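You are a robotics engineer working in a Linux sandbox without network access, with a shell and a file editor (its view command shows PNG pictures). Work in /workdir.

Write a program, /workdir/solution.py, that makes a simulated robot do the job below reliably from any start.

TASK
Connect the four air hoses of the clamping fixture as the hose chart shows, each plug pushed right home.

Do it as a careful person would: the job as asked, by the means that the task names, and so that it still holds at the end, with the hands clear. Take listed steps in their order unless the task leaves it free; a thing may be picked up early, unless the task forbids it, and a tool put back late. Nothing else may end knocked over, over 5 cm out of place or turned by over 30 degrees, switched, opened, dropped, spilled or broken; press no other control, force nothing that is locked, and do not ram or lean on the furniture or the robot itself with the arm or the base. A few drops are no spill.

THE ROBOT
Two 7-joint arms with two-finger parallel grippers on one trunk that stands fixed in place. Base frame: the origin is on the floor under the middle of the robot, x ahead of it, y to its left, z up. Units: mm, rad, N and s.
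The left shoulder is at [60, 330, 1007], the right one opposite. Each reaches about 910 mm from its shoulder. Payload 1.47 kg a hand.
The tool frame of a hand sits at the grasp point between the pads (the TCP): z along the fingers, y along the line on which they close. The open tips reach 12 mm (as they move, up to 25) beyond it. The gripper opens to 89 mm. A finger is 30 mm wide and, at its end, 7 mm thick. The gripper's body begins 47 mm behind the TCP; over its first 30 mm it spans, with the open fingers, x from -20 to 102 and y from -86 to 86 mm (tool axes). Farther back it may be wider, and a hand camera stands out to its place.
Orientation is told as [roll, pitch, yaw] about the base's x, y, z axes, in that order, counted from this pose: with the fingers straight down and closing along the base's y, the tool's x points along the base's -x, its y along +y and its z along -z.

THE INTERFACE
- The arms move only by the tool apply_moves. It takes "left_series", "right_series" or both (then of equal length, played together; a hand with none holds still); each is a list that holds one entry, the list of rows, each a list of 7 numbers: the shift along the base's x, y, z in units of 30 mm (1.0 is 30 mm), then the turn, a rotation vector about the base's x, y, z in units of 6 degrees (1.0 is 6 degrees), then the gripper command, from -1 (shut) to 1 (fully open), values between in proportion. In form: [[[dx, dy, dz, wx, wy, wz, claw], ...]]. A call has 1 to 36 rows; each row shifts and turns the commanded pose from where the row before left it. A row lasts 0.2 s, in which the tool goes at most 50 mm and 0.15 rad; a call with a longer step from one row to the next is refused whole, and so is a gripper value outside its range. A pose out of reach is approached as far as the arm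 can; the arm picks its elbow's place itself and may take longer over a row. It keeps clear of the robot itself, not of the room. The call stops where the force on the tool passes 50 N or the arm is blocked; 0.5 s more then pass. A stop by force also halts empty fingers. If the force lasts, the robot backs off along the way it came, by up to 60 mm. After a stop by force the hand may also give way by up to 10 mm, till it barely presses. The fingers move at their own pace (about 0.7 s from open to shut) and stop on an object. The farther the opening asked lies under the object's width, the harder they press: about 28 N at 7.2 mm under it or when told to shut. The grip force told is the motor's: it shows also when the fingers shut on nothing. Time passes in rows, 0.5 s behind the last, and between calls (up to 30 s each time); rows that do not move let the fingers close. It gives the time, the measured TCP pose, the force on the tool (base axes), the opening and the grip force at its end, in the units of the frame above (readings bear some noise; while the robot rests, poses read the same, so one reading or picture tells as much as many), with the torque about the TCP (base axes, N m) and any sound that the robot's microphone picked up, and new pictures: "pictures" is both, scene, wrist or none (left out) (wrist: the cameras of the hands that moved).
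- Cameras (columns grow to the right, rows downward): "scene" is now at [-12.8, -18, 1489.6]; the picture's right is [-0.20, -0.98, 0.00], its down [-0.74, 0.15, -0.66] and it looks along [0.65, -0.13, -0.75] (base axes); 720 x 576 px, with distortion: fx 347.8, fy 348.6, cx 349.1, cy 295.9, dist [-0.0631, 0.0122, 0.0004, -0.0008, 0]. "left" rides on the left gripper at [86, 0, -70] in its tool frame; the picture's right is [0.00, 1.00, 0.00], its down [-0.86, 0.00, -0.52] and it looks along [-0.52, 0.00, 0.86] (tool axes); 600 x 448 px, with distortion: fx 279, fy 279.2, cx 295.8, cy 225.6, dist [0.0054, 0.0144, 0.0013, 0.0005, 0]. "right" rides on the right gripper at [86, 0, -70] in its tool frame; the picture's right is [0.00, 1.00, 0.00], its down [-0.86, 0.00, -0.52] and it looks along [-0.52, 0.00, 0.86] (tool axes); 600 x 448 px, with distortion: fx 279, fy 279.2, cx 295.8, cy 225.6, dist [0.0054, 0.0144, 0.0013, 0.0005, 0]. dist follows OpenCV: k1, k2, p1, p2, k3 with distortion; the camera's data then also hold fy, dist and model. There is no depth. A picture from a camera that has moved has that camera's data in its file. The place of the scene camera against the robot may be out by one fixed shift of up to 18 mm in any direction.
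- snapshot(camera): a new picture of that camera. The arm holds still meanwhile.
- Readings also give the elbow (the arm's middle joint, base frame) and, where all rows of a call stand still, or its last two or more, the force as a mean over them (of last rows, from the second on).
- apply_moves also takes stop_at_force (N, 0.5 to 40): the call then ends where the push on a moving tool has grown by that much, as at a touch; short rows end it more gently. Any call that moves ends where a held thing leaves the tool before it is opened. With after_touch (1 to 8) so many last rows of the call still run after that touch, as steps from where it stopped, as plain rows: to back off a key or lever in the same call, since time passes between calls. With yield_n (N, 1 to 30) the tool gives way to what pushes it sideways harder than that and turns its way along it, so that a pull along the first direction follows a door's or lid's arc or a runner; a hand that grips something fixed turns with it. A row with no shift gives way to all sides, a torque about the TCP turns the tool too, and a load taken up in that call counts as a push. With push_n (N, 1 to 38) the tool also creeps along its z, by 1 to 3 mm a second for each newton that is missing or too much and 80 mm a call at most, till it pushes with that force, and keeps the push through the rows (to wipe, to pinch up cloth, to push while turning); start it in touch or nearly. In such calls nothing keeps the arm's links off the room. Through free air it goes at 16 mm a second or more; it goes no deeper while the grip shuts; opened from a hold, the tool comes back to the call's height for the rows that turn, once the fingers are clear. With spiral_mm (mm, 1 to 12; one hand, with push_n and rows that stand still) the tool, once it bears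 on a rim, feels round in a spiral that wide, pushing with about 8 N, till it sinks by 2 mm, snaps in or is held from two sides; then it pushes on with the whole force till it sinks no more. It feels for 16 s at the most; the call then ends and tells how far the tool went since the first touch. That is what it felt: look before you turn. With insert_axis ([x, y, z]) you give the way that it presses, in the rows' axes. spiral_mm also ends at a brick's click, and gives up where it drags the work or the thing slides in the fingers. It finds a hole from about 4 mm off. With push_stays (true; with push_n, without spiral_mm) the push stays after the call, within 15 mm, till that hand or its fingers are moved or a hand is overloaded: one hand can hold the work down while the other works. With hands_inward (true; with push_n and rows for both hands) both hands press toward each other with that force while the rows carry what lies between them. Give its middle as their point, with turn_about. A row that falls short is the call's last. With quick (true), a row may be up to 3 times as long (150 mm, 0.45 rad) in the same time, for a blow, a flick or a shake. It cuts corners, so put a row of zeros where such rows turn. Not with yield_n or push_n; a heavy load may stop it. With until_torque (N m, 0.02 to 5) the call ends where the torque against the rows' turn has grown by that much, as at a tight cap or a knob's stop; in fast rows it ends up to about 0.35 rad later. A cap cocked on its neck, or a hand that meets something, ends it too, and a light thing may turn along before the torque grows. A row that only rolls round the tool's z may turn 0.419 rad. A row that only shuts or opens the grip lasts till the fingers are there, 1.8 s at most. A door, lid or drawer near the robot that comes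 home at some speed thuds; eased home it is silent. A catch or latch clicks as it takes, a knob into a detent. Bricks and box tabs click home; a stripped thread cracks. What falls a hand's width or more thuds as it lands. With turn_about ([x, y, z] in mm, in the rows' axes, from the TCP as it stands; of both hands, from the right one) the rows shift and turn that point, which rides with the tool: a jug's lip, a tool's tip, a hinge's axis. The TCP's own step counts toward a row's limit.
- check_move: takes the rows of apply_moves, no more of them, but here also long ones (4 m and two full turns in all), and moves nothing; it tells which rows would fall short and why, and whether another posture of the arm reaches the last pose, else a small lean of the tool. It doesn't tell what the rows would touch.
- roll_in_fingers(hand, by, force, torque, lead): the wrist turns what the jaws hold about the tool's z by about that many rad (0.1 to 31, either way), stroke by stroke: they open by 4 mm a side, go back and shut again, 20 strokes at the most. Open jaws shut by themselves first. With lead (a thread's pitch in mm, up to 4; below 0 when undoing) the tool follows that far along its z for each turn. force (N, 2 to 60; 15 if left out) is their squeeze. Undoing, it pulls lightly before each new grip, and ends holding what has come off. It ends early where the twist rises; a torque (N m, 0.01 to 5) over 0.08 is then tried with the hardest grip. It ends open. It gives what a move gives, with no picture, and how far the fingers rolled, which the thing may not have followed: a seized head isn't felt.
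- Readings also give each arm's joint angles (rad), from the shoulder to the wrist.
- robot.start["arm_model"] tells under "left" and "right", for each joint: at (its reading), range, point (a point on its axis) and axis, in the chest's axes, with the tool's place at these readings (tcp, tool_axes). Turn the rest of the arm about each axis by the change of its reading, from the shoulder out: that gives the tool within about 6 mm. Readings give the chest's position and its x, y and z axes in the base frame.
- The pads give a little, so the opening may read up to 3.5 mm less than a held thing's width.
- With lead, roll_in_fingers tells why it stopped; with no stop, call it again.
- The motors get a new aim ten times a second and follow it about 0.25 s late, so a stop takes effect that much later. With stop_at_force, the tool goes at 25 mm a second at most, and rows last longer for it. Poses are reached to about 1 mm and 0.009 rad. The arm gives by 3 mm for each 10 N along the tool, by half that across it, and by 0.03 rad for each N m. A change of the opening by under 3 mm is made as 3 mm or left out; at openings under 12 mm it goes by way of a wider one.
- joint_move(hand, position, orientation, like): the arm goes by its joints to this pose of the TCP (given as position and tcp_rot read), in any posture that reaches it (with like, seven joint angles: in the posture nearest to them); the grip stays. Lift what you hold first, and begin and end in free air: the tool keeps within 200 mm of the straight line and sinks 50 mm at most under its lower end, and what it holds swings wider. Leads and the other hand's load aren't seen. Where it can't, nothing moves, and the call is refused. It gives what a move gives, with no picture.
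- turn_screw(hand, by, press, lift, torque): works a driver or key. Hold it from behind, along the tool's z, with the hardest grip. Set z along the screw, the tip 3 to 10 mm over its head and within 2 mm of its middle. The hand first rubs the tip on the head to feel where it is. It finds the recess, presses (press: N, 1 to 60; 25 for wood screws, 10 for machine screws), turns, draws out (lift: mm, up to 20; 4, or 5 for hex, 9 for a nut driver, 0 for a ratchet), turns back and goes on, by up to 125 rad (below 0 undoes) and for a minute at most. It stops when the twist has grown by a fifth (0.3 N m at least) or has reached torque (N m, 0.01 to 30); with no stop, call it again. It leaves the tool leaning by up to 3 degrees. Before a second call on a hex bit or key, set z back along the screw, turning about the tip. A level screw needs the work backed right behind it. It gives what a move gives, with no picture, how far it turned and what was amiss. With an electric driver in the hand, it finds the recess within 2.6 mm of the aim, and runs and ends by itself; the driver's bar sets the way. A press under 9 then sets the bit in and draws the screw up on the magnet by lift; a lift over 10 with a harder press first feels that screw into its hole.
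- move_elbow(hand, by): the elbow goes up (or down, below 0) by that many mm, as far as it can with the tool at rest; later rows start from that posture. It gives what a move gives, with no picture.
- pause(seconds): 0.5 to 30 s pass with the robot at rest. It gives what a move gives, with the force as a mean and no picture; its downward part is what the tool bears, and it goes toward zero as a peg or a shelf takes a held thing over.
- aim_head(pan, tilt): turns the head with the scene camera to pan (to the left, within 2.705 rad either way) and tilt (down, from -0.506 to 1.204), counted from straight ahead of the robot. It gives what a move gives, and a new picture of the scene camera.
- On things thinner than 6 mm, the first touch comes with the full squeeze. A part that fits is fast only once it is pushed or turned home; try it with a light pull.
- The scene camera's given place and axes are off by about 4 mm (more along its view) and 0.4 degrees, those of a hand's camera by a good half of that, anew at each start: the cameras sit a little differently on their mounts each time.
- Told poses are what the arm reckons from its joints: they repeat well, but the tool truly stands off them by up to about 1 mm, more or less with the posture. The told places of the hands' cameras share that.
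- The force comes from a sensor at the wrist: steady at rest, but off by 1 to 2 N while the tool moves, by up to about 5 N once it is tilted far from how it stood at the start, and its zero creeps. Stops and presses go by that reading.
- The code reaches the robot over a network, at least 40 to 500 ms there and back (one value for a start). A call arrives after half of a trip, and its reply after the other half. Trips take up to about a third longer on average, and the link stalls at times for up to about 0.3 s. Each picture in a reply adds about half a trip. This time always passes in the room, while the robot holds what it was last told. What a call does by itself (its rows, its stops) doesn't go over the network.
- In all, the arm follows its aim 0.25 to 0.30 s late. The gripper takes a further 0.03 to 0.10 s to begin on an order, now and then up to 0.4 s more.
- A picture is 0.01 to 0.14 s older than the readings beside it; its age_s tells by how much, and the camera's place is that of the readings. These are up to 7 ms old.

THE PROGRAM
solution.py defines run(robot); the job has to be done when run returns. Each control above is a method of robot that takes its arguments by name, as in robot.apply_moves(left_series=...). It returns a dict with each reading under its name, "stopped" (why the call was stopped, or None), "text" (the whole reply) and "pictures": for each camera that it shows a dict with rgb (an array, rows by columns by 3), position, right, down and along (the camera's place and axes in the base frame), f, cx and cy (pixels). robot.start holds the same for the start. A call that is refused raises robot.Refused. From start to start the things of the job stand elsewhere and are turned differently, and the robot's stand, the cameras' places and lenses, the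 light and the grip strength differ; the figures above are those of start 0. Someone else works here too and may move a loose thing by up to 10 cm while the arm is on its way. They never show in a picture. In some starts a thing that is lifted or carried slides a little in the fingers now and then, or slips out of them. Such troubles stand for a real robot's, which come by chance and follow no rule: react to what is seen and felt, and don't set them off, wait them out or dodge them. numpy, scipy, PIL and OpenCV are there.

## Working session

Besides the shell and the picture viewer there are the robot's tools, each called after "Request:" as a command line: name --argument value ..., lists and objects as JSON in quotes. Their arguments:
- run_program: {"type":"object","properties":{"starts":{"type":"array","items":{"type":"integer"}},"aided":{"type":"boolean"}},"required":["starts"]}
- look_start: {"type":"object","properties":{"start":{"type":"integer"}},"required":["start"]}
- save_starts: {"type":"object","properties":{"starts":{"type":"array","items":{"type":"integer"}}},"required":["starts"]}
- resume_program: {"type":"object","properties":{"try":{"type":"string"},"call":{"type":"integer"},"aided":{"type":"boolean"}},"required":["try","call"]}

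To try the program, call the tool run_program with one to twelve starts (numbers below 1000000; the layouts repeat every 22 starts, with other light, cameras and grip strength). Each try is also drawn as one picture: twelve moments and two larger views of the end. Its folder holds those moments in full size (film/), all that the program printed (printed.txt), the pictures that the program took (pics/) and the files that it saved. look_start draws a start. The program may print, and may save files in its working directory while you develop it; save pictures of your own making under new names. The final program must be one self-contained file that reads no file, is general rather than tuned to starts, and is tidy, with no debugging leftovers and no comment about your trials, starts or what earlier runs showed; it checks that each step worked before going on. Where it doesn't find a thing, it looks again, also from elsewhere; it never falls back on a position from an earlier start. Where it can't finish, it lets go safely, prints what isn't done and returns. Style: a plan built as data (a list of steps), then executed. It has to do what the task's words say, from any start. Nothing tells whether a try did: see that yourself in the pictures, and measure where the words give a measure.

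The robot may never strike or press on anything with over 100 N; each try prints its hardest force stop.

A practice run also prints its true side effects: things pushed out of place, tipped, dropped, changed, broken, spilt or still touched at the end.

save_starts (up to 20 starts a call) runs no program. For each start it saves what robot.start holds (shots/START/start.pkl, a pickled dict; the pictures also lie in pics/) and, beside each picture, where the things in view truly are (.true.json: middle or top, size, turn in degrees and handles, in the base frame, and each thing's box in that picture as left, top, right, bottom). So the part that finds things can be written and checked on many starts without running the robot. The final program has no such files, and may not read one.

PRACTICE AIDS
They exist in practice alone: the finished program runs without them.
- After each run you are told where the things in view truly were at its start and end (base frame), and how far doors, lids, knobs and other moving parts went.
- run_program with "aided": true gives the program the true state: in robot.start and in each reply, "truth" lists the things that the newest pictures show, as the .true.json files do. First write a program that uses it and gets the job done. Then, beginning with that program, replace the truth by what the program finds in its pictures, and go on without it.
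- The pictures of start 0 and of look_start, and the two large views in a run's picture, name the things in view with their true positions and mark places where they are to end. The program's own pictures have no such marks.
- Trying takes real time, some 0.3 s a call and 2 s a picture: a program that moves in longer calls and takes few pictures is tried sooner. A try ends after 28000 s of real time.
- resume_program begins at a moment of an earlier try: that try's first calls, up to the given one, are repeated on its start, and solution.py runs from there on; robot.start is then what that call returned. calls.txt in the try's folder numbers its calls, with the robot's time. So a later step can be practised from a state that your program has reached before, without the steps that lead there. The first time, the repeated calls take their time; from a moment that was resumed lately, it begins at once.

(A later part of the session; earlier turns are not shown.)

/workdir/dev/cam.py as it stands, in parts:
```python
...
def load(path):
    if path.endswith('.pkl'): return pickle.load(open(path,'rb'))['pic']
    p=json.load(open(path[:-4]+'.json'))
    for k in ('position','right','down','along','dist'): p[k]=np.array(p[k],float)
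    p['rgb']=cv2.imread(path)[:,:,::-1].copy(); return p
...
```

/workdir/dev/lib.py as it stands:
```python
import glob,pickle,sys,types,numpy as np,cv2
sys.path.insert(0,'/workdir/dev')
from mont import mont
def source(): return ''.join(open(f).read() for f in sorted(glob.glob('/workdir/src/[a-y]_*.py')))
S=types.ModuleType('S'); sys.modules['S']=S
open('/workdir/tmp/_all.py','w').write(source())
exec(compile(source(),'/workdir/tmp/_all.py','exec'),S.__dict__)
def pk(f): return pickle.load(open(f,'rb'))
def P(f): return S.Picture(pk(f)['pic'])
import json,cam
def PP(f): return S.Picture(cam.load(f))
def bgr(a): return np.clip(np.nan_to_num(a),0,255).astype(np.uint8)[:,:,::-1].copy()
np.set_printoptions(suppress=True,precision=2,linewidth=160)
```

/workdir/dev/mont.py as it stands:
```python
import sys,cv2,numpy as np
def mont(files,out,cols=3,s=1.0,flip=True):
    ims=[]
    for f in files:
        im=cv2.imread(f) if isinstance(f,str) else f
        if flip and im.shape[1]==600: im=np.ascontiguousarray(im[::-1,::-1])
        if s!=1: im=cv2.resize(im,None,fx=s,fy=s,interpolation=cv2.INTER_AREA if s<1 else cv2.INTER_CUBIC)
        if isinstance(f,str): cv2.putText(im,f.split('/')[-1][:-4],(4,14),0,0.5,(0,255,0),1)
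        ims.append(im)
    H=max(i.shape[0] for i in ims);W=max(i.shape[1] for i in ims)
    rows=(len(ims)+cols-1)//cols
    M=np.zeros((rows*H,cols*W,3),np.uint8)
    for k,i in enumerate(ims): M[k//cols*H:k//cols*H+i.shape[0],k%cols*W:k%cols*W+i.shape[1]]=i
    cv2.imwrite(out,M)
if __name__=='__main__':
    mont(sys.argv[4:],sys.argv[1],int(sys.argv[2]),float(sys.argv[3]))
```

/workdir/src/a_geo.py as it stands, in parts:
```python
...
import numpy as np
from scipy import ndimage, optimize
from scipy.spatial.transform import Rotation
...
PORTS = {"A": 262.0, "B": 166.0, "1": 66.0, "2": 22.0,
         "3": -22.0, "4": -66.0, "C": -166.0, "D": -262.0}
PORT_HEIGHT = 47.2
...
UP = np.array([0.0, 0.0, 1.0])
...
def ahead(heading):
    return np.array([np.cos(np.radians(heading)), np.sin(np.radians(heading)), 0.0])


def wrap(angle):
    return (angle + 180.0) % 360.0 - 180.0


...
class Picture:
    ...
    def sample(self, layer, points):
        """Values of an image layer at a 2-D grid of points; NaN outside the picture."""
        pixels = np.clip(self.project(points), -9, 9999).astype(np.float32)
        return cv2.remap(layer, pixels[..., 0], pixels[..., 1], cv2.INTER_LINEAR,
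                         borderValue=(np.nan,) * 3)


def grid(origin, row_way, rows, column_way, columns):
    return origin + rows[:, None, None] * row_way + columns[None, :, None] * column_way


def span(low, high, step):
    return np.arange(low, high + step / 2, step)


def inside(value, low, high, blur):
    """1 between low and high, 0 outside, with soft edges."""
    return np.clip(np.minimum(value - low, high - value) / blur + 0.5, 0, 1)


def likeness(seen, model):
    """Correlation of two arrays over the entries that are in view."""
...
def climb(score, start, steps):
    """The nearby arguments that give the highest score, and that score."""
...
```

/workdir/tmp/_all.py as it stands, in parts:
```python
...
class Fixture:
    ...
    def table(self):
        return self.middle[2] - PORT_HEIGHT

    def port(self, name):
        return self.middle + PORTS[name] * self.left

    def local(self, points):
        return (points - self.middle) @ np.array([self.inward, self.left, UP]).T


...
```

View /workdir/tmp/a.png

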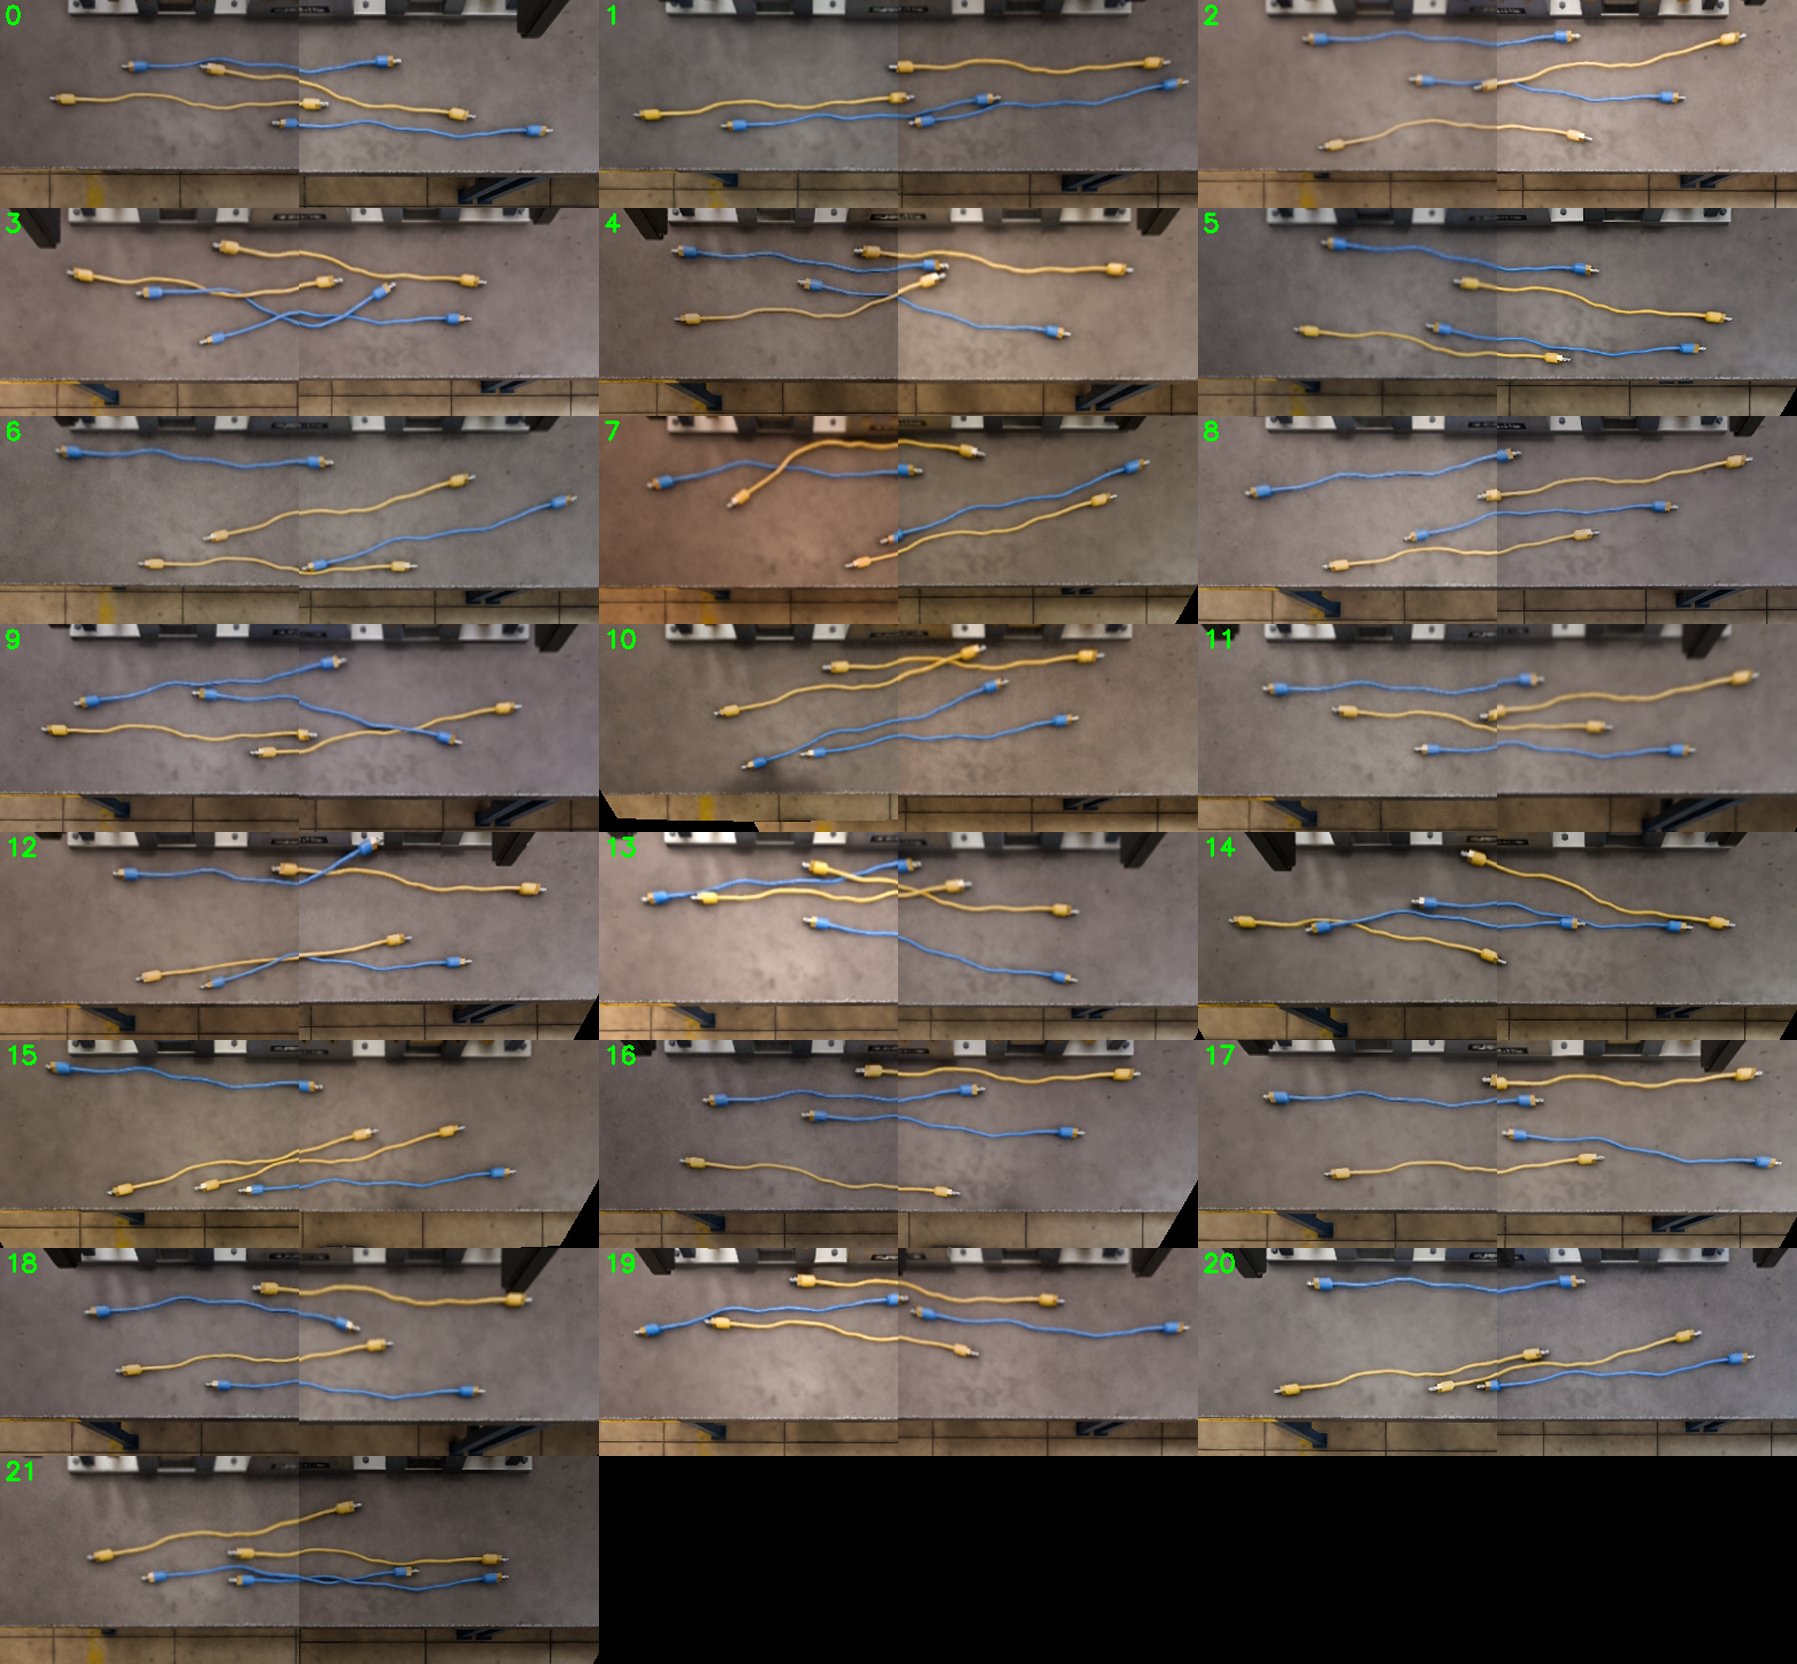

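```bash
cd /workdir
cat > src/d_hoses.py <<'E'

# ------------------------------------------------------------------ plugs and hoses

# A plug, along its axis from its middle.
PLUG_RADIUS, PLUG_TIP, PLUG_SHOULDER, PLUG_REAR = 8.0, 22.0, 8.0, -22.0
HOSE_RADIUS, HOSE_LENGTH = 3.0, 400.0


@dataclass(eq=False)
class Plug:
    colour: str
    centre: np.ndarray
    heading: float
    match: float
    port: str = None
    other: "Plug" = None
    hose: np.ndarray = None

    def point(self, along):
        return self.centre + np.multiply.outer(along, ahead(self.heading))


def plug_pattern(colour):
    """Points on a plug's upper side and round it, and how much of its colour each shows."""
    a, b = np.meshgrid(span(-32, 20, 1), span(-12, 12, 1), indexing="ij")
    radius = np.interp(a, [-22.5, -22, -18, 8, 8.5], [HOSE_RADIUS, 5, 8, 8, 0])
    height = np.sqrt(np.maximum(radius ** 2 - b ** 2, 0))
    front = PLUG_SHOULDER if colour == "yellow" else 0.0
    shown = inside(b, -radius, radius, 1.5) * inside(a, -99, front, 1.5)
    return np.stack([a, b, height], axis=-1), shown


PLUG_PATTERNS = {colour: plug_pattern(colour) for colour in ("blue", "yellow")}


class TableView:
    """A picture of the table, with the blue and the yellow parts told from the rest."""

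    def __init__(self, picture, fixture):
        self.picture, self.fixture = picture, fixture
        top = picture.sample(picture.rgb, self.plane(0, span(-260, -20, 6), span(-450, 450, 6)))
        top = top[top.mean(axis=2) > 40]
        plain = np.median(top if len(top) else picture.rgb.reshape(-1, 3), axis=0)
        red, blue = picture.rgb[..., 0], picture.rgb[..., 2]
        lit = np.clip((red / plain[0] - 0.7) / 0.4, 0, 1)
        self.layers = {
            "yellow": np.clip((red - blue - (plain[0] - plain[2]) - 14) / 40, 0, 1) * lit,
            "blue": np.clip((blue * plain[0] / plain[2] - red - 20) / 55, 0, 1)}

    def plane(self, height, depths, sides):
        fixture = self.fixture
        origin = fixture.middle + (height - PORT_HEIGHT) * UP
        return grid(origin, fixture.inward, depths, fixture.left, sides)

    def shows(self, colour, points):
        return self.picture.sample(self.layers[colour], points)

    def on_level(self, point, height):
        """Where the line of sight through a point meets a level above the table."""
        ray = point - self.picture.position
        return point + ray * (self.fixture.table + height - point[2]) / ray[2]

    def plug_likeness(self, colour, centre, heading):
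        points, shown = PLUG_PATTERNS[colour]
        axes = np.array([ahead(heading), ahead(heading + 90), UP])
        return likeness(self.shows(colour, centre + points @ axes), shown)

    def fit_plug(self, colour, centre, heading):
        def score(x):
            return self.plug_likeness(colour, np.array([x[0], x[1], centre[2]]), x[2])

        (x, y, heading), match = climb(score, [centre[0], centre[1], heading], [2, 2, 6])
        return Plug(colour, np.array([x, y, centre[2]]), wrap(heading), match)

    def seated_plugs(self):
        plugs = []
        for name in PORTS:
            home = self.fixture.port(name) - PLUG_SHOULDER * self.fixture.inward
            for colour in self.layers:
                plug = self.fit_plug(colour, home, self.fixture.heading)
                depth, side, _ = self.fixture.local(plug.centre) - self.fixture.local(home)
                straight = abs(wrap(plug.heading - self.fixture.heading)) < 20
                if plug.match > 0.6 and straight and -16 < depth < 8 and abs(side) < 7:
                    plug.port = name
                    plugs.append(plug)
        return plugs

    def plugs(self):
        """The plugs in the ports and those that lie on the table."""
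        found = self.seated_plugs()
        ground = self.plane(PLUG_RADIUS, span(-330, 16, 2), span(-680, 680, 2))
        for colour in self.layers:
            thick = ndimage.gaussian_filter(np.nan_to_num(self.shows(colour, ground)), 2.5)
            peaks = (thick == ndimage.maximum_filter(thick, 5)) & (thick > 0.6)
            fits = []
            for spot in ground[peaks]:
                guesses = [(spot + reach * ahead(heading), heading)
                           for heading in range(0, 360, 20) for reach in (6, 12)]
                guess = max(guesses, key=lambda g: self.plug_likeness(colour, *g))
                if self.plug_likeness(colour, *guess) > 0.45:
                    fits.append(self.fit_plug(colour, *guess))
            for plug in sorted(fits, key=lambda p: -p.match):
                others = [self.on_level(p.point(-8), PLUG_RADIUS) for p in found]
                apart = all(np.linalg.norm(plug.point(-8) - p) > 13 for p in others)
                if plug.match > 0.65 and apart:
                    found.append(plug)
        return found

    def trace(self, plug, ends):
        """Follows a plug's hose; for each of the ends, the cost and the way to it."""
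        step, bends = 6.0, np.array([-24.0, -12, -5, 0, 5, 12, 24])
        ways = self.on_level(plug.point(PLUG_REAR), HOSE_RADIUS)[None, None]
        headings, costs = np.array([plug.heading + 180]), np.zeros(1)
        best = [(np.inf, None)] * len(ends)
        for length in span(step, HOSE_LENGTH + 60, step):
            headings = (headings[:, None] + bends).ravel()
            parents = np.arange(len(headings)) // len(bends)
            tips = ways[parents, -1] + step * ahead(headings)
            shown = np.nan_to_num(self.shows(plug.colour, tips[None])[0])
            costs = (costs[:, None] + (bends / 30) ** 2).ravel() + 1 - shown
            order = np.argsort(costs)
            cells = np.rint(np.c_[tips[:, :2] / 2, headings / 10])[order]
            keep = order[np.sort(np.unique(cells, axis=0, return_index=True)[1])[:500]]
            ways = np.concatenate([ways[parents[keep]], tips[keep, None]], axis=1)
            headings, costs = headings[keep], costs[keep]
            for i, end in enumerate(ends):
                goal = self.on_level(end.point(PLUG_REAR), HOSE_RADIUS)
                total = (costs + np.linalg.norm(ways[:, -1] - goal, axis=1) / 3
                         + np.abs(wrap(headings - end.heading)) / 20
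                         + abs(length - HOSE_LENGTH) / (15 if end.port or plug.port else 5))
                if total.min() < best[i][0]:
                    best[i] = (total.min(), ways[total.argmin()])
        return best

    def clutter(self):
        """Points of the table that blue or yellow things cover."""
        ground = self.plane(HOSE_RADIUS, span(-300, -4, 1.5), span(-600, 600, 1.5))
        return ground[sum(self.shows(colour, ground) for colour in self.layers) > 0.6]


def find_hoses(views):
    """The plugs in several views, each linked with the other end of its hose."""
    def off_centre(sighting):
        view, plug = sighting
        return np.linalg.norm(plug.centre - view.picture.position)

    sightings = [(view, plug) for view in views for plug in view.plugs()]
    plugs, merged = [], {}
    for view, plug in sorted(sightings, key=off_centre):
        twins = [p for p in plugs if p.colour == plug.colour and p.port == plug.port
                 and np.linalg.norm(p.centre - plug.centre) < 20
                 and abs(wrap(p.heading - plug.heading)) < 40]
        merged[plug] = twins[0] if twins else plug
        if not twins:
            plugs.append(plug)
    links = []
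    for view, plug in sightings:
        ends = [p for v, p in sightings if v is view and p is not plug and p.colour == plug.colour]
        for end, (cost, way) in zip(ends, view.trace(plug, ends) if ends else []):
            links.append((cost, merged[plug], merged[end], way))
    for cost, plug, end, way in sorted(links, key=lambda link: link[0]):
        if cost < 35 and plug is not end and plug.other is None and end.other is None:
            plug.other, plug.hose, end.other, end.hose = end, way, plug, way[::-1]
            plug.cost = end.cost = cost  #DBG
    return plugs

E
python3 - <<'E'
s=open('/workdir/src/a_geo.py').read()
s=s.replace("""    return np.array([np.cos(np.radians(heading)), np.sin(np.radians(heading)), 0.0])
""","""    angle = np.radians(heading)
    return np.stack([np.cos(angle), np.sin(angle), np.zeros_like(angle)], axis=-1)
""")
open('/workdir/src/a_geo.py','w').write(s)
E
cat >> dev/lib.py <<'E'
def draw(views,plugs,f,s=2.0):
    g=S.grid(f.middle-[0,0,43],f.inward,S.span(-330,40,s)[::-1],f.left,S.span(-540,540,s)[::-1])
    a,b=[v.picture.sample(v.picture.rgb,g) for v in (views[0],views[-1])]
    w=np.zeros(a.shape[:2],bool); w[:,:a.shape[1]//2]=True; w=(w&np.isfinite(a[...,0]))|~np.isfinite(b[...,0])
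    im=bgr(np.where(w[...,None],a,b))
    def px(p): q=f.local(p); return (int(round((540-q[1])/s)),int(round((40-q[0])/s)))
    for i,p in enumerate(plugs):
        if p.hose is not None and plugs.index(p.other)>i:
            cv2.polylines(im,[np.array([px(q) for q in p.hose])],False,[(0,0,255),(0,130,0),(255,0,255),(0,0,0),(255,255,255)][sum(1 for k,q in enumerate(plugs[:i]) if q.other is not None and plugs.index(q.other)>k)%5],1)
        cv2.arrowedLine(im,px(p.point(-22)),px(p.point(22)),(0,255,0) if p.other else (0,0,255),1,tipLength=.2)
        cv2.putText(im,'%s%d/%d'%(p.port+':' if p.port else '',p.match*100,getattr(p,'cost',-1)),px(p.centre+[-22,20,0]),0,.35,(255,255,255),1)
    return im
E
cat > tmp/t.py <<'E'
import sys,time,io,contextlib; sys.path.insert(0,'dev')
from lib import *
ims=[];FX=pk('tmp/fx.pkl')
for s in range(22):
    t=time.time()
    ps=[PP(f'shots/{s}/pics/000_{h}.png') for h in ('left','right')]
    f=S.Fixture(np.r_[FX[s][0][:2],787.2],FX[s][1])
    T={}
    for c in ('scene','left','right'):
        for q in json.load(open(f'shots/{s}/pics/000_{c}.true.json'))['things']:
            if 'plug' in q['name']: T[tuple(q['centre'])]=q['name'][0]
    V=[S.TableView(p,f) for p in ps]; plugs=S.find_hoses(V)
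    print(s,len(plugs),sum(p.other is not None for p in plugs),[round(min(np.linalg.norm(p.centre[:2]-c[:2]) for c in T)) for p in plugs],round(time.time()-t,1))
    im=draw(V,plugs,f,1.8); cv2.putText(im,str(s),(4,20),0,.7,(0,255,0),2); ims.append(im)
mont(ims,'tmp/a.png',3,1,flip=False)
E
python3 tmp/t.py
```

```text
0 14 10 [6, 6, 5, 132, 164, 4, 5, 5, 3, 6, 226, 17, 247, 269] 5.8
1 10 8 [1, 12, 3, 2, 1, 2, 2, 1, 1, 145] 4.3
2 11 10 [2, 7, 6, 1, 4, 3, 6, 3, 193, 197, 341] 4.6
3 17 10 [207, 3, 4, 193, 74, 3, 3, 3, 2, 2, 3, 78, 298, 290, 308, 258, 31] 6.0
4 13 10 [154, 2, 4, 4, 193, 219, 10, 2, 4, 2, 6, 304, 233] 5.1
5 11 8 [3, 3, 0, 2, 5, 1, 110, 2, 3, 230, 355] 4.4
6 13 10 [4, 3, 3, 1, 3, 3, 8, 22, 3, 21, 27, 168, 188] 4.3
7 15 8 [1, 1, 2, 6, 1, 6, 1, 3, 105, 249, 22, 191, 191, 199, 241] 6.1
8 14 8 [4, 5, 2, 3, 3, 111, 16, 6, 2, 4, 171, 228, 178, 248] 5.5
9 14 8 [9, 2, 130, 4, 9, 21, 2, 9, 8, 5, 317, 240, 237, 24] 5.6
10 9 8 [1, 2, 1, 2, 1, 2, 1, 2, 301] 4.9
11 12 8 [2, 5, 232, 5, 4, 6, 1, 5, 3, 285, 201, 187] 5.2
12 14 8 [3, 4, 3, 3, 6, 4, 6, 19, 2, 179, 341, 190, 382, 16] 5.7
13 14 10 [4, 4, 216, 8, 3, 15, 3, 66, 6, 8, 7, 328, 51, 324] 5.8
14 15 8 [181, 4, 1, 164, 6, 3, 2, 7, 23, 170, 3, 4, 19, 219, 256] 5.0
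15 12 8 [6, 2, 4, 4, 4, 3, 5, 70, 5, 292, 312, 185] 3.9
16 13 8 [2, 5, 115, 2, 4, 3, 1, 3, 7, 19, 214, 223, 312] 4.0
17 15 8 [5, 7, 112, 7, 2, 8, 3, 25, 5, 3, 151, 167, 171, 281, 19] 4.3
18 14 8 [2, 4, 2, 129, 115, 86, 2, 4, 2, 5, 3, 247, 309, 18] 5.1
19 13 8 [2, 3, 6, 10, 6, 3, 8, 11, 138, 195, 204, 183, 11] 5.3
20 12 8 [1, 99, 2, 2, 1, 1, 1, 14, 2, 1, 244, 290] 4.8
21 13 8 [2, 133, 2, 95, 1, 3, 2, 3, 4, 2, 283, 331, 304] 6.0
```

View /workdir/tmp/a.png

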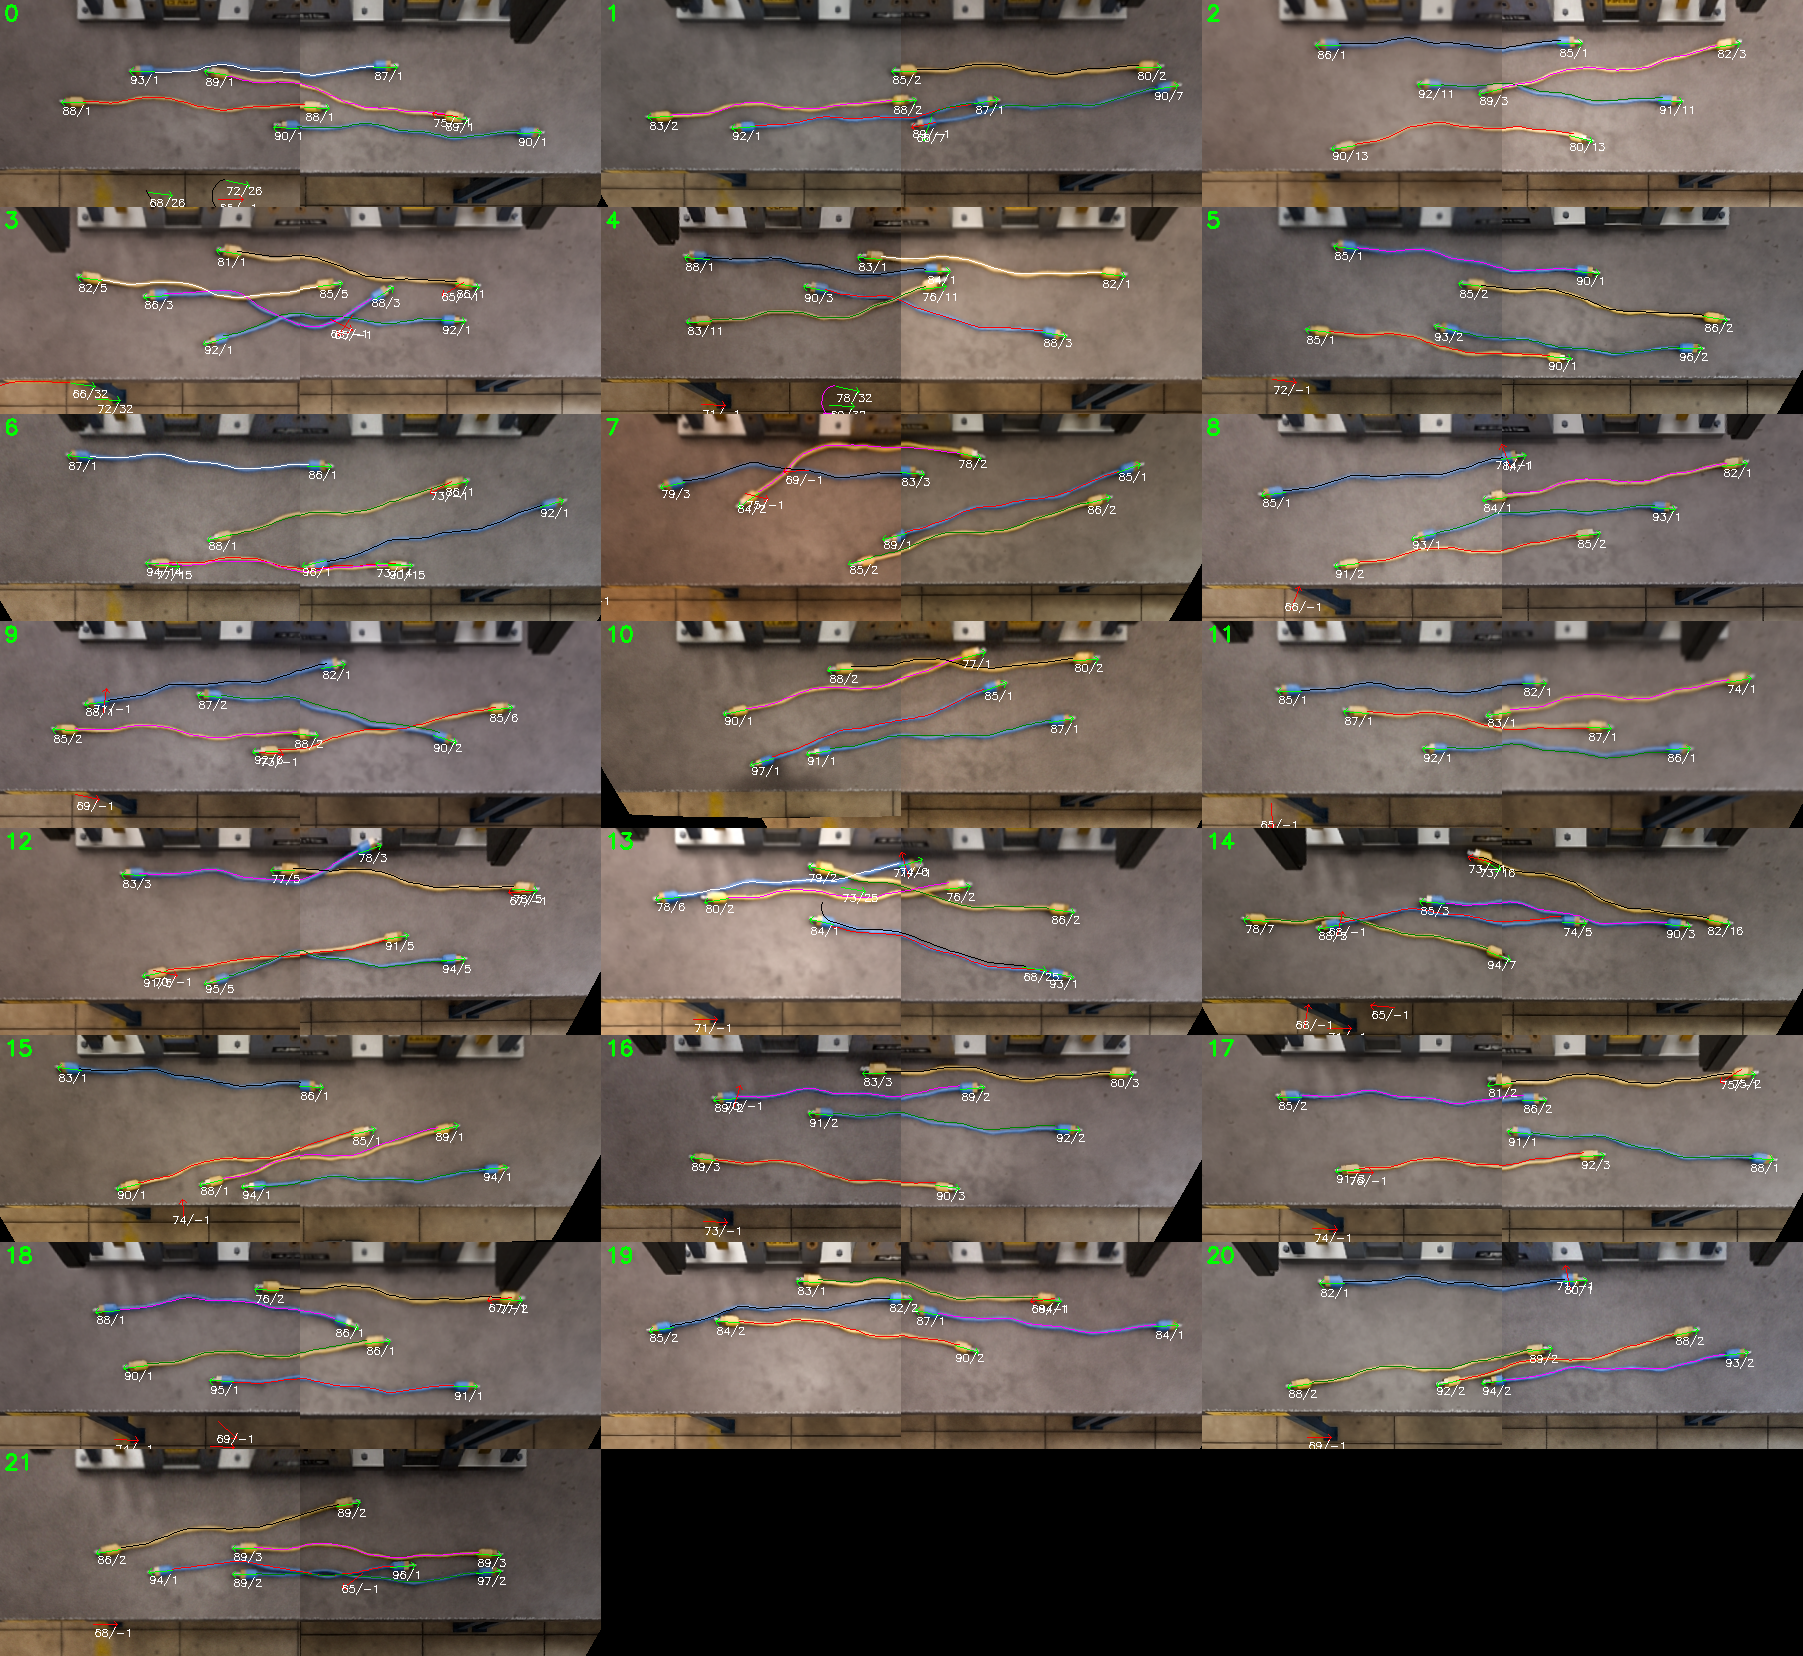

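```bash
cd /workdir; python3 - <<'E'
s=open('src/d_hoses.py').read()
old=s[s.index("        ground = self.plane(PLUG_RADIUS, span(-330"):s.index("    def trace(")]
new='''        ground = self.plane(PLUG_RADIUS, span(-300, 16, 2), span(-680, 680, 2))
        fits = []
        for colour in self.layers:
            thick = ndimage.gaussian_filter(np.nan_to_num(self.shows(colour, ground)), 2.5)
            for spot in ground[(thick == ndimage.maximum_filter(thick, 5)) & (thick > 0.6)]:
                guesses = [(spot + reach * ahead(heading), heading)
                           for heading in range(0, 360, 20) for reach in (3, 9, 15)]
                matches = [self.plug_likeness(colour, *guess) for guess in guesses]
                if max(matches) > 0.45:
                    fits.append(self.fit_plug(colour, *guesses[np.argmax(matches)]))
        body = span(-18, 6, 6)
        for plug in sorted(fits, key=lambda p: -p.match):
            taken = [self.on_level(q, PLUG_RADIUS) for p in found for q in p.point(body)]
            if plug.match > 0.65 and distances(plug.point(body), taken).min() > 9:
                found.append(plug)
        return found

'''
s=s.replace(old,new)
s=s.replace('''        return likeness(self.shows(colour, centre + points @ axes), shown)
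''','''        seen = self.shows(colour, centre + points @ axes)
        filled = np.nan_to_num(seen[13:31, 8:17]).mean()
        return likeness(seen, shown) * min(1.0, filled / 0.7)
''')
s=s.replace("links.append((cost, merged[plug], merged[end], way))","links.append((cost + 20 * (2 - plug.match - end.match), merged[plug], merged[end], way))")
s=s.replace("cost < 35 and","cost < 40 and")
open('src/d_hoses.py','w').write(s)
s=open('src/a_geo.py').read()
s=s.replace('''def inside(''','''def distances(points, others):
    """Level distance from each point to the nearest of the others."""
    if not len(others):
        return np.full(len(points), np.inf)
    return spatial.cKDTree(np.array(others)[:, :2]).query(np.array(points)[:, :2])[0]


def inside(''').replace("ndimage, optimize","ndimage, optimize, spatial")
open('src/a_geo.py','w').write(s)
E
sed -i 's/^mont(ims.*/L=[]\nfor s,k in ((6,0),(6,1),(2,1),(4,1),(13,0),(7,0),(14,1),(11,1)):\n    f=S.Fixture(np.r_[FX[s][0][:2],787.2],FX[s][1]); v=S.TableView(PP(f"shots\/{s}\/pics\/000_{(chr(108)+str("eft"),"right")[k]}.png"),f); g=v.plane(5,S.span(-330,40,1.5)[::-1],S.span(-450,450,1.5)[::-1]); L.append(bgr(np.dstack([v.shows("yellow",g)]*2+[v.shows("blue",g)])*255))\nmont(L,"tmp\/a.png",3,1,flip=False)/' tmp/t.py; python3 tmp/t.py
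```

```text
0 11 8 [6, 6, 5, 132, 4, 6, 5, 6, 3, 247, 269] 5.2
1 10 8 [1, 21, 3, 2, 1, 2, 2, 1, 1, 143] 4.4
2 12 8 [2, 7, 5, 1, 4, 3, 6, 3, 193, 233, 196, 339] 5.0
3 15 8 [3, 4, 193, 74, 3, 3, 3, 2, 2, 3, 78, 298, 288, 308, 257] 6.2
4 11 8 [2, 4, 4, 192, 7, 2, 4, 2, 6, 304, 233] 5.3
5 11 8 [3, 3, 0, 2, 5, 1, 110, 2, 3, 228, 355] 5.0
6 14 8 [4, 3, 3, 1, 3, 3, 8, 3, 22, 30, 168, 194, 188, 46] 5.2
7 12 8 [1, 1, 2, 6, 1, 6, 1, 3, 249, 22, 199, 238] 5.4
8 12 8 [4, 5, 2, 3, 3, 16, 6, 2, 4, 228, 178, 245] 5.2
9 13 8 [178, 9, 2, 130, 4, 9, 2, 9, 8, 5, 317, 240, 38] 6.3
10 8 8 [1, 2, 1, 2, 1, 2, 1, 2] 5.2
11 10 8 [2, 5, 5, 4, 6, 1, 5, 3, 201, 188] 5.2
12 12 8 [3, 4, 3, 3, 6, 4, 6, 20, 1, 190, 379, 16] 5.2
13 13 10 [4, 4, 8, 3, 15, 3, 52, 6, 8, 7, 327, 51, 324] 7.5
14 13 10 [9, 2, 6, 3, 2, 6, 23, 4, 3, 4, 26, 219, 256] 5.1
15 10 8 [6, 2, 4, 4, 4, 3, 5, 5, 291, 310] 4.4
16 14 8 [2, 5, 115, 2, 184, 4, 3, 1, 3, 7, 18, 212, 223, 310] 5.5
17 13 8 [5, 7, 7, 2, 8, 3, 5, 3, 49, 167, 171, 281, 20] 5.0
18 12 8 [2, 4, 2, 87, 2, 4, 2, 5, 3, 244, 309, 18] 5.3
19 12 8 [2, 174, 3, 6, 10, 6, 3, 8, 11, 138, 136, 202] 5.5
20 12 8 [1, 2, 2, 1, 1, 2, 14, 2, 1, 244, 290, 296] 5.0
21 13 8 [2, 133, 2, 95, 1, 3, 2, 3, 4, 2, 283, 329, 304] 6.3
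```

View /workdir/tmp/a.png

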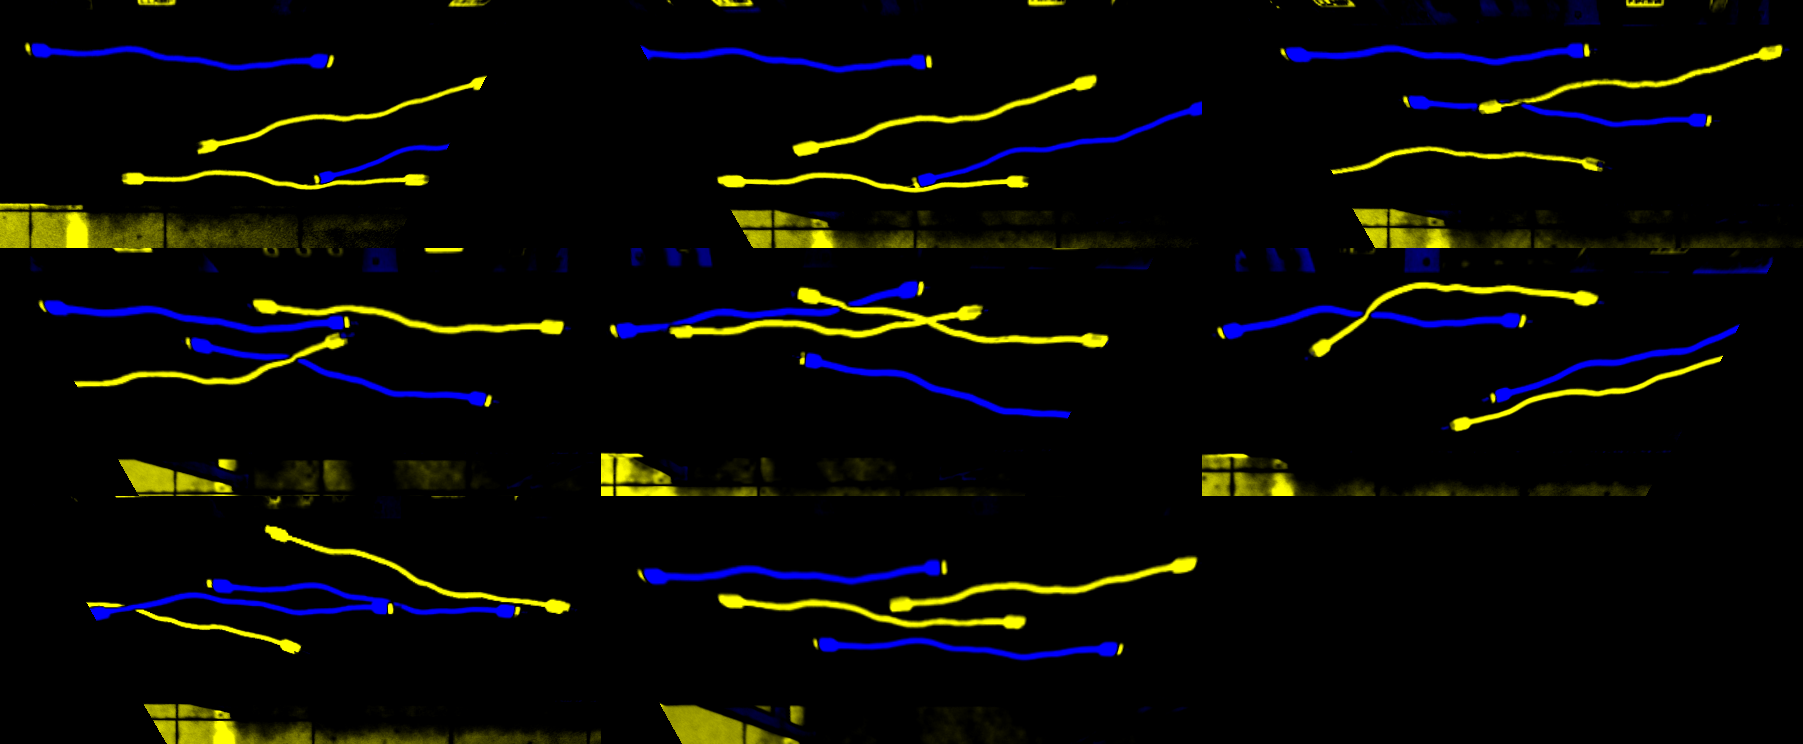

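```bash
cd /workdir; python3 - <<'E'
s=open('src/d_hoses.py').read()
old=s[s.index("        top = picture.sample(picture.rgb"):s.index("    def plane(")]
new='''        top = self.plane(0, span(-250, -20, 2), span(-480, 480, 2))
        seen = picture.sample(picture.rgb, top)
        seen = seen[seen.mean(axis=2) > 40]
        plain = np.median(seen if len(seen) else picture.rgb.reshape(-1, 3), axis=0)
        red, blue = picture.rgb[..., 0], picture.rgb[..., 2]
        lit = np.clip((red / plain[0] - 0.7) / 0.4, 0, 1)
        self.layers = {"yellow": (red - blue - (plain[0] - plain[2]) - 10) * lit,
                       "blue": blue * plain[0] / plain[2] - red - 15}
        for colour, layer in self.layers.items():
            seen = picture.sample(layer, top)
            full = np.percentile(seen[seen > 30], 75) if (seen > 30).sum() > 50 else 70.0
            self.layers[colour] = np.clip(layer / np.float32(full), 0, 1)

'''
s=s.replace(old,new)
s=s.replace("span(-32, 20, 1)","span(-38, 20, 1)").replace("seen[13:31, 8:17]","seen[19:37, 8:17]")
s=s.replace("shown = np.nan_to_num(self.shows(plug.colour, tips[None])[0])","shown = np.minimum(np.nan_to_num(self.shows(plug.colour, tips[None])[0]) / 0.7, 1)")
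s=s.replace("filled / 0.7","filled / 0.65").replace("(thick > 0.6)","(thick > 0.5)")
s=s.replace("for colour in self.layers) > 0.6]","for colour in self.layers) > 0.45]")
open('src/d_hoses.py','w').write(s)
E
cat > tmp/t.py <<'E'
import sys,time,io,contextlib; sys.path.insert(0,'dev')
from lib import *
ims=[];FX=pk('tmp/fx.pkl')
for s in range(22):
    t=time.time()
    ps=[PP(f'shots/{s}/pics/000_{h}.png') for h in ('left','right')]
    f=S.Fixture(np.r_[FX[s][0][:2],787.2],FX[s][1])
    T={}
    for c in ('scene','left','right'):
        for q in json.load(open(f'shots/{s}/pics/000_{c}.true.json'))['things']:
            if 'plug' in q['name']: T[tuple(q['centre'])]=q['name'][0]
    V=[S.TableView(p,f) for p in ps]; plugs=S.find_hoses(V)
    D=lambda p:round(min(np.linalg.norm(p.centre[:2]-c[:2]) for c in T))
    print(s,[(D(p),round(p.match*100),round(p.cost)) for p in plugs if p.other],[(D(p),round(p.match*100)) for p in plugs if not p.other])
    im=draw(V,plugs,f,1.8); cv2.putText(im,str(s),(4,20),0,.7,(0,255,0),2); ims.append(im)
mont(ims,'tmp/a.png',3,1,flip=False)
E
python3 tmp/t.py | tr -d ' '
```

```text
0[(7,88,21),(7,94,4),(5,89,5),(4,90,5),(5,94,4),(5,89,4),(23,74,21),(3,94,4)][(133,66)]
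1[(1,95,4),(3,90,5),(2,91,6),(1,90,4),(3,89,8),(1,86,6),(1,85,8),(0,93,5)][]
2[(3,80,6),(7,92,6),(5,93,14),(1,94,14),(4,90,9),(3,88,7),(6,88,7),(3,82,9)][(107,69),(252,68),(197,67),(340,88)]
3[(3,95,5),(4,94,5),(3,92,8),(4,89,8),(3,90,8),(2,87,12),(3,83,12),(3,83,8)][(193,67),(286,81)]
4[(2,93,7),(4,91,7),(4,84,10),(10,78,10),(2,88,7),(4,84,8),(2,84,8),(6,89,7)][(193,72),(304,78)]
5[(3,89,5),(3,98,3),(1,92,6),(2,94,3),(4,90,7),(2,91,5),(2,89,7),(3,87,6)][(65,68),(355,86)]
6[(4,94,21),(3,89,7),(3,90,22),(1,96,3),(4,88,7),(3,88,6),(8,89,6),(22,74,21),(3,94,3),(21,76,22)][(30,76),(46,77)]
7[(1,94,5),(1,87,8),(2,87,8),(6,80,9),(1,88,9),(6,86,9),(1,92,5),(4,87,9)][(22,75),(239,83)]
8[(4,85,6),(5,93,5),(2,94,5),(3,92,6),(3,84,8),(4,85,7),(6,83,8),(3,87,7)][(227,66),(245,88)]
9[(9,92,10),(2,92,6),(4,89,6),(9,89,6),(3,87,10),(9,90,6),(8,87,6),(5,84,6)][(129,69),(240,83),(38,76)]
10[(1,98,3),(2,95,5),(1,91,8),(2,89,9),(1,94,5),(1,91,3),(1,71,8),(2,85,9)][]
11[(2,87,7),(5,94,5),(5,83,9),(4,89,5),(6,88,7),(1,84,6),(5,88,6),(3,77,9)][(116,69),(200,71)]
12[(4,91,9),(5,96,8),(3,96,8),(3,92,9),(8,84,9),(5,81,13),(6,78,13),(2,87,9)][(379,88)]
13[(4,96,3),(4,88,9),(9,79,10),(3,90,3),(5,82,13),(2,80,10),(5,82,9),(7,86,13)][(216,67),(271,87)]
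14[(3,80,8),(2,93,14),(6,93,7),(3,88,7),(2,90,8),(6,85,24),(23,71,24),(3,81,14)][(3,74),(29,73)]
15[(6,87,5),(2,97,2),(4,89,5),(5,91,5),(5,98,2),(3,92,5),(5,91,6),(5,89,6)][(94,73)]
16[(2,90,6),(5,95,5),(2,92,6),(4,90,6),(2,92,5),(2,86,9),(3,90,6),(6,84,9)][(115,68),(206,72),(29,71),(309,88)]
17[(5,91,7),(7,94,4),(7,89,6),(2,91,7),(8,83,10),(3,93,4),(6,75,10),(3,88,6)][(130,65),(24,78),(48,78),(280,85),(20,78)]
18[(2,94,4),(3,95,4),(2,88,6),(2,89,7),(4,90,6),(2,81,9),(5,89,7),(3,81,9)][(309,85)]
19[(2,90,8),(3,86,9),(6,91,5),(10,86,8),(6,85,6),(3,90,5),(8,85,9),(11,90,6)][(202,88)]
20[(1,90,8),(2,89,7),(2,91,8),(0,96,3),(2,96,3),(1,91,7),(3,85,8),(2,85,8)][(288,86)]
21[(2,96,3),(2,92,4),(2,91,7),(3,96,3),(2,90,7),(3,97,4),(4,90,7),(2,89,7)][(103,65),(328,88)]
```

```bash
cd /workdir; python3 - <<'E'
s=open('src/d_hoses.py').read()
old=s[s.index("                guesses = [(spot"):s.index("        body = span(-18")]
new='''                headings = span(0, 345, 15)
                matches = [self.plug_likeness(colour, spot + 9 * ahead(h), h) for h in headings]
                best = headings[np.argmax(matches)]
                fits += [self.fit_plug(colour, spot + 9 * ahead(h), h)
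                         for h in (best, best + 180) if max(matches) > 0.45]
'''
s=s.replace(old,new)
open('src/d_hoses.py','w').write(s)
s=open('tmp/t.py').read()
s=s.replace("[(D(p),round(p.match*100),round(p.cost)) for p in plugs if p.other],[(D(p),round(p.match*100))","[(D(p),round(p.match*100),round(p.cost)) for p in plugs if p.other and (D(p)>10 or p.cost>15)],sum(p.other is not None for p in plugs),[(D(p),round(p.match*100),p.port,f.local(p.centre)[:2].round().tolist())")
open('tmp/t.py','w').write(s)
E
python3 tmp/t.py | tr -d ' '
```

```text
0[]8[(132,66,None,[-289.0,112.0])]
1[]8[]
2[]8[(108,69,None,[-274.0,389.0]),(301,66,None,[-209.0,592.0]),(252,68,None,[-82.0,-653.0]),(340,88,None,[-114.0,652.0])]
3[]8[(193,67,None,[-279.0,390.0]),(286,81,None,[-152.0,659.0])]
4[]8[(193,72,None,[-287.0,96.0]),(304,78,None,[-152.0,672.0])]
5[]8[(66,67,None,[-213.0,-269.0]),(355,86,None,[-117.0,681.0])]
6[]8[(30,76,None,[-93.0,-251.0])]
7[]8[(23,74,None,[-110.0,258.0])]
8[]8[(246,88,None,[-143.0,655.0])]
9[]8[(128,68,None,[-275.0,387.0]),(240,83,None,[-130.0,671.0]),(38,75,None,[-119.0,339.0])]
10[]8[(113,70,None,[-301.0,323.0])]
11[]8[(116,69,None,[-296.0,154.0]),(201,71,None,[-76.0,-626.0])]
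12[]8[(380,88,None,[-139.0,668.0])]
13[]8[(216,67,None,[-304.0,350.0]),(270,87,None,[-144.0,679.0])]
14[]8[(17,68,None,[-131.0,295.0])]
15[]8[(94,73,None,[-320.0,117.0])]
16[]8[(115,68,None,[-296.0,334.0]),(206,72,None,[-322.0,103.0]),(17,71,None,[-71.0,298.0]),(309,88,None,[-136.0,660.0])]
17[]8[(131,65,None,[-275.0,390.0]),(280,85,None,[-139.0,658.0]),(20,78,None,[-34.0,-412.0])]
18[]8[(309,85,None,[-145.0,656.0])]
19[(11,90,7)]8[(202,88,None,[-143.0,643.0])]
20[]8[(289,86,None,[-151.0,646.0])]
21[]8[(328,88,None,[-116.0,673.0])]
```

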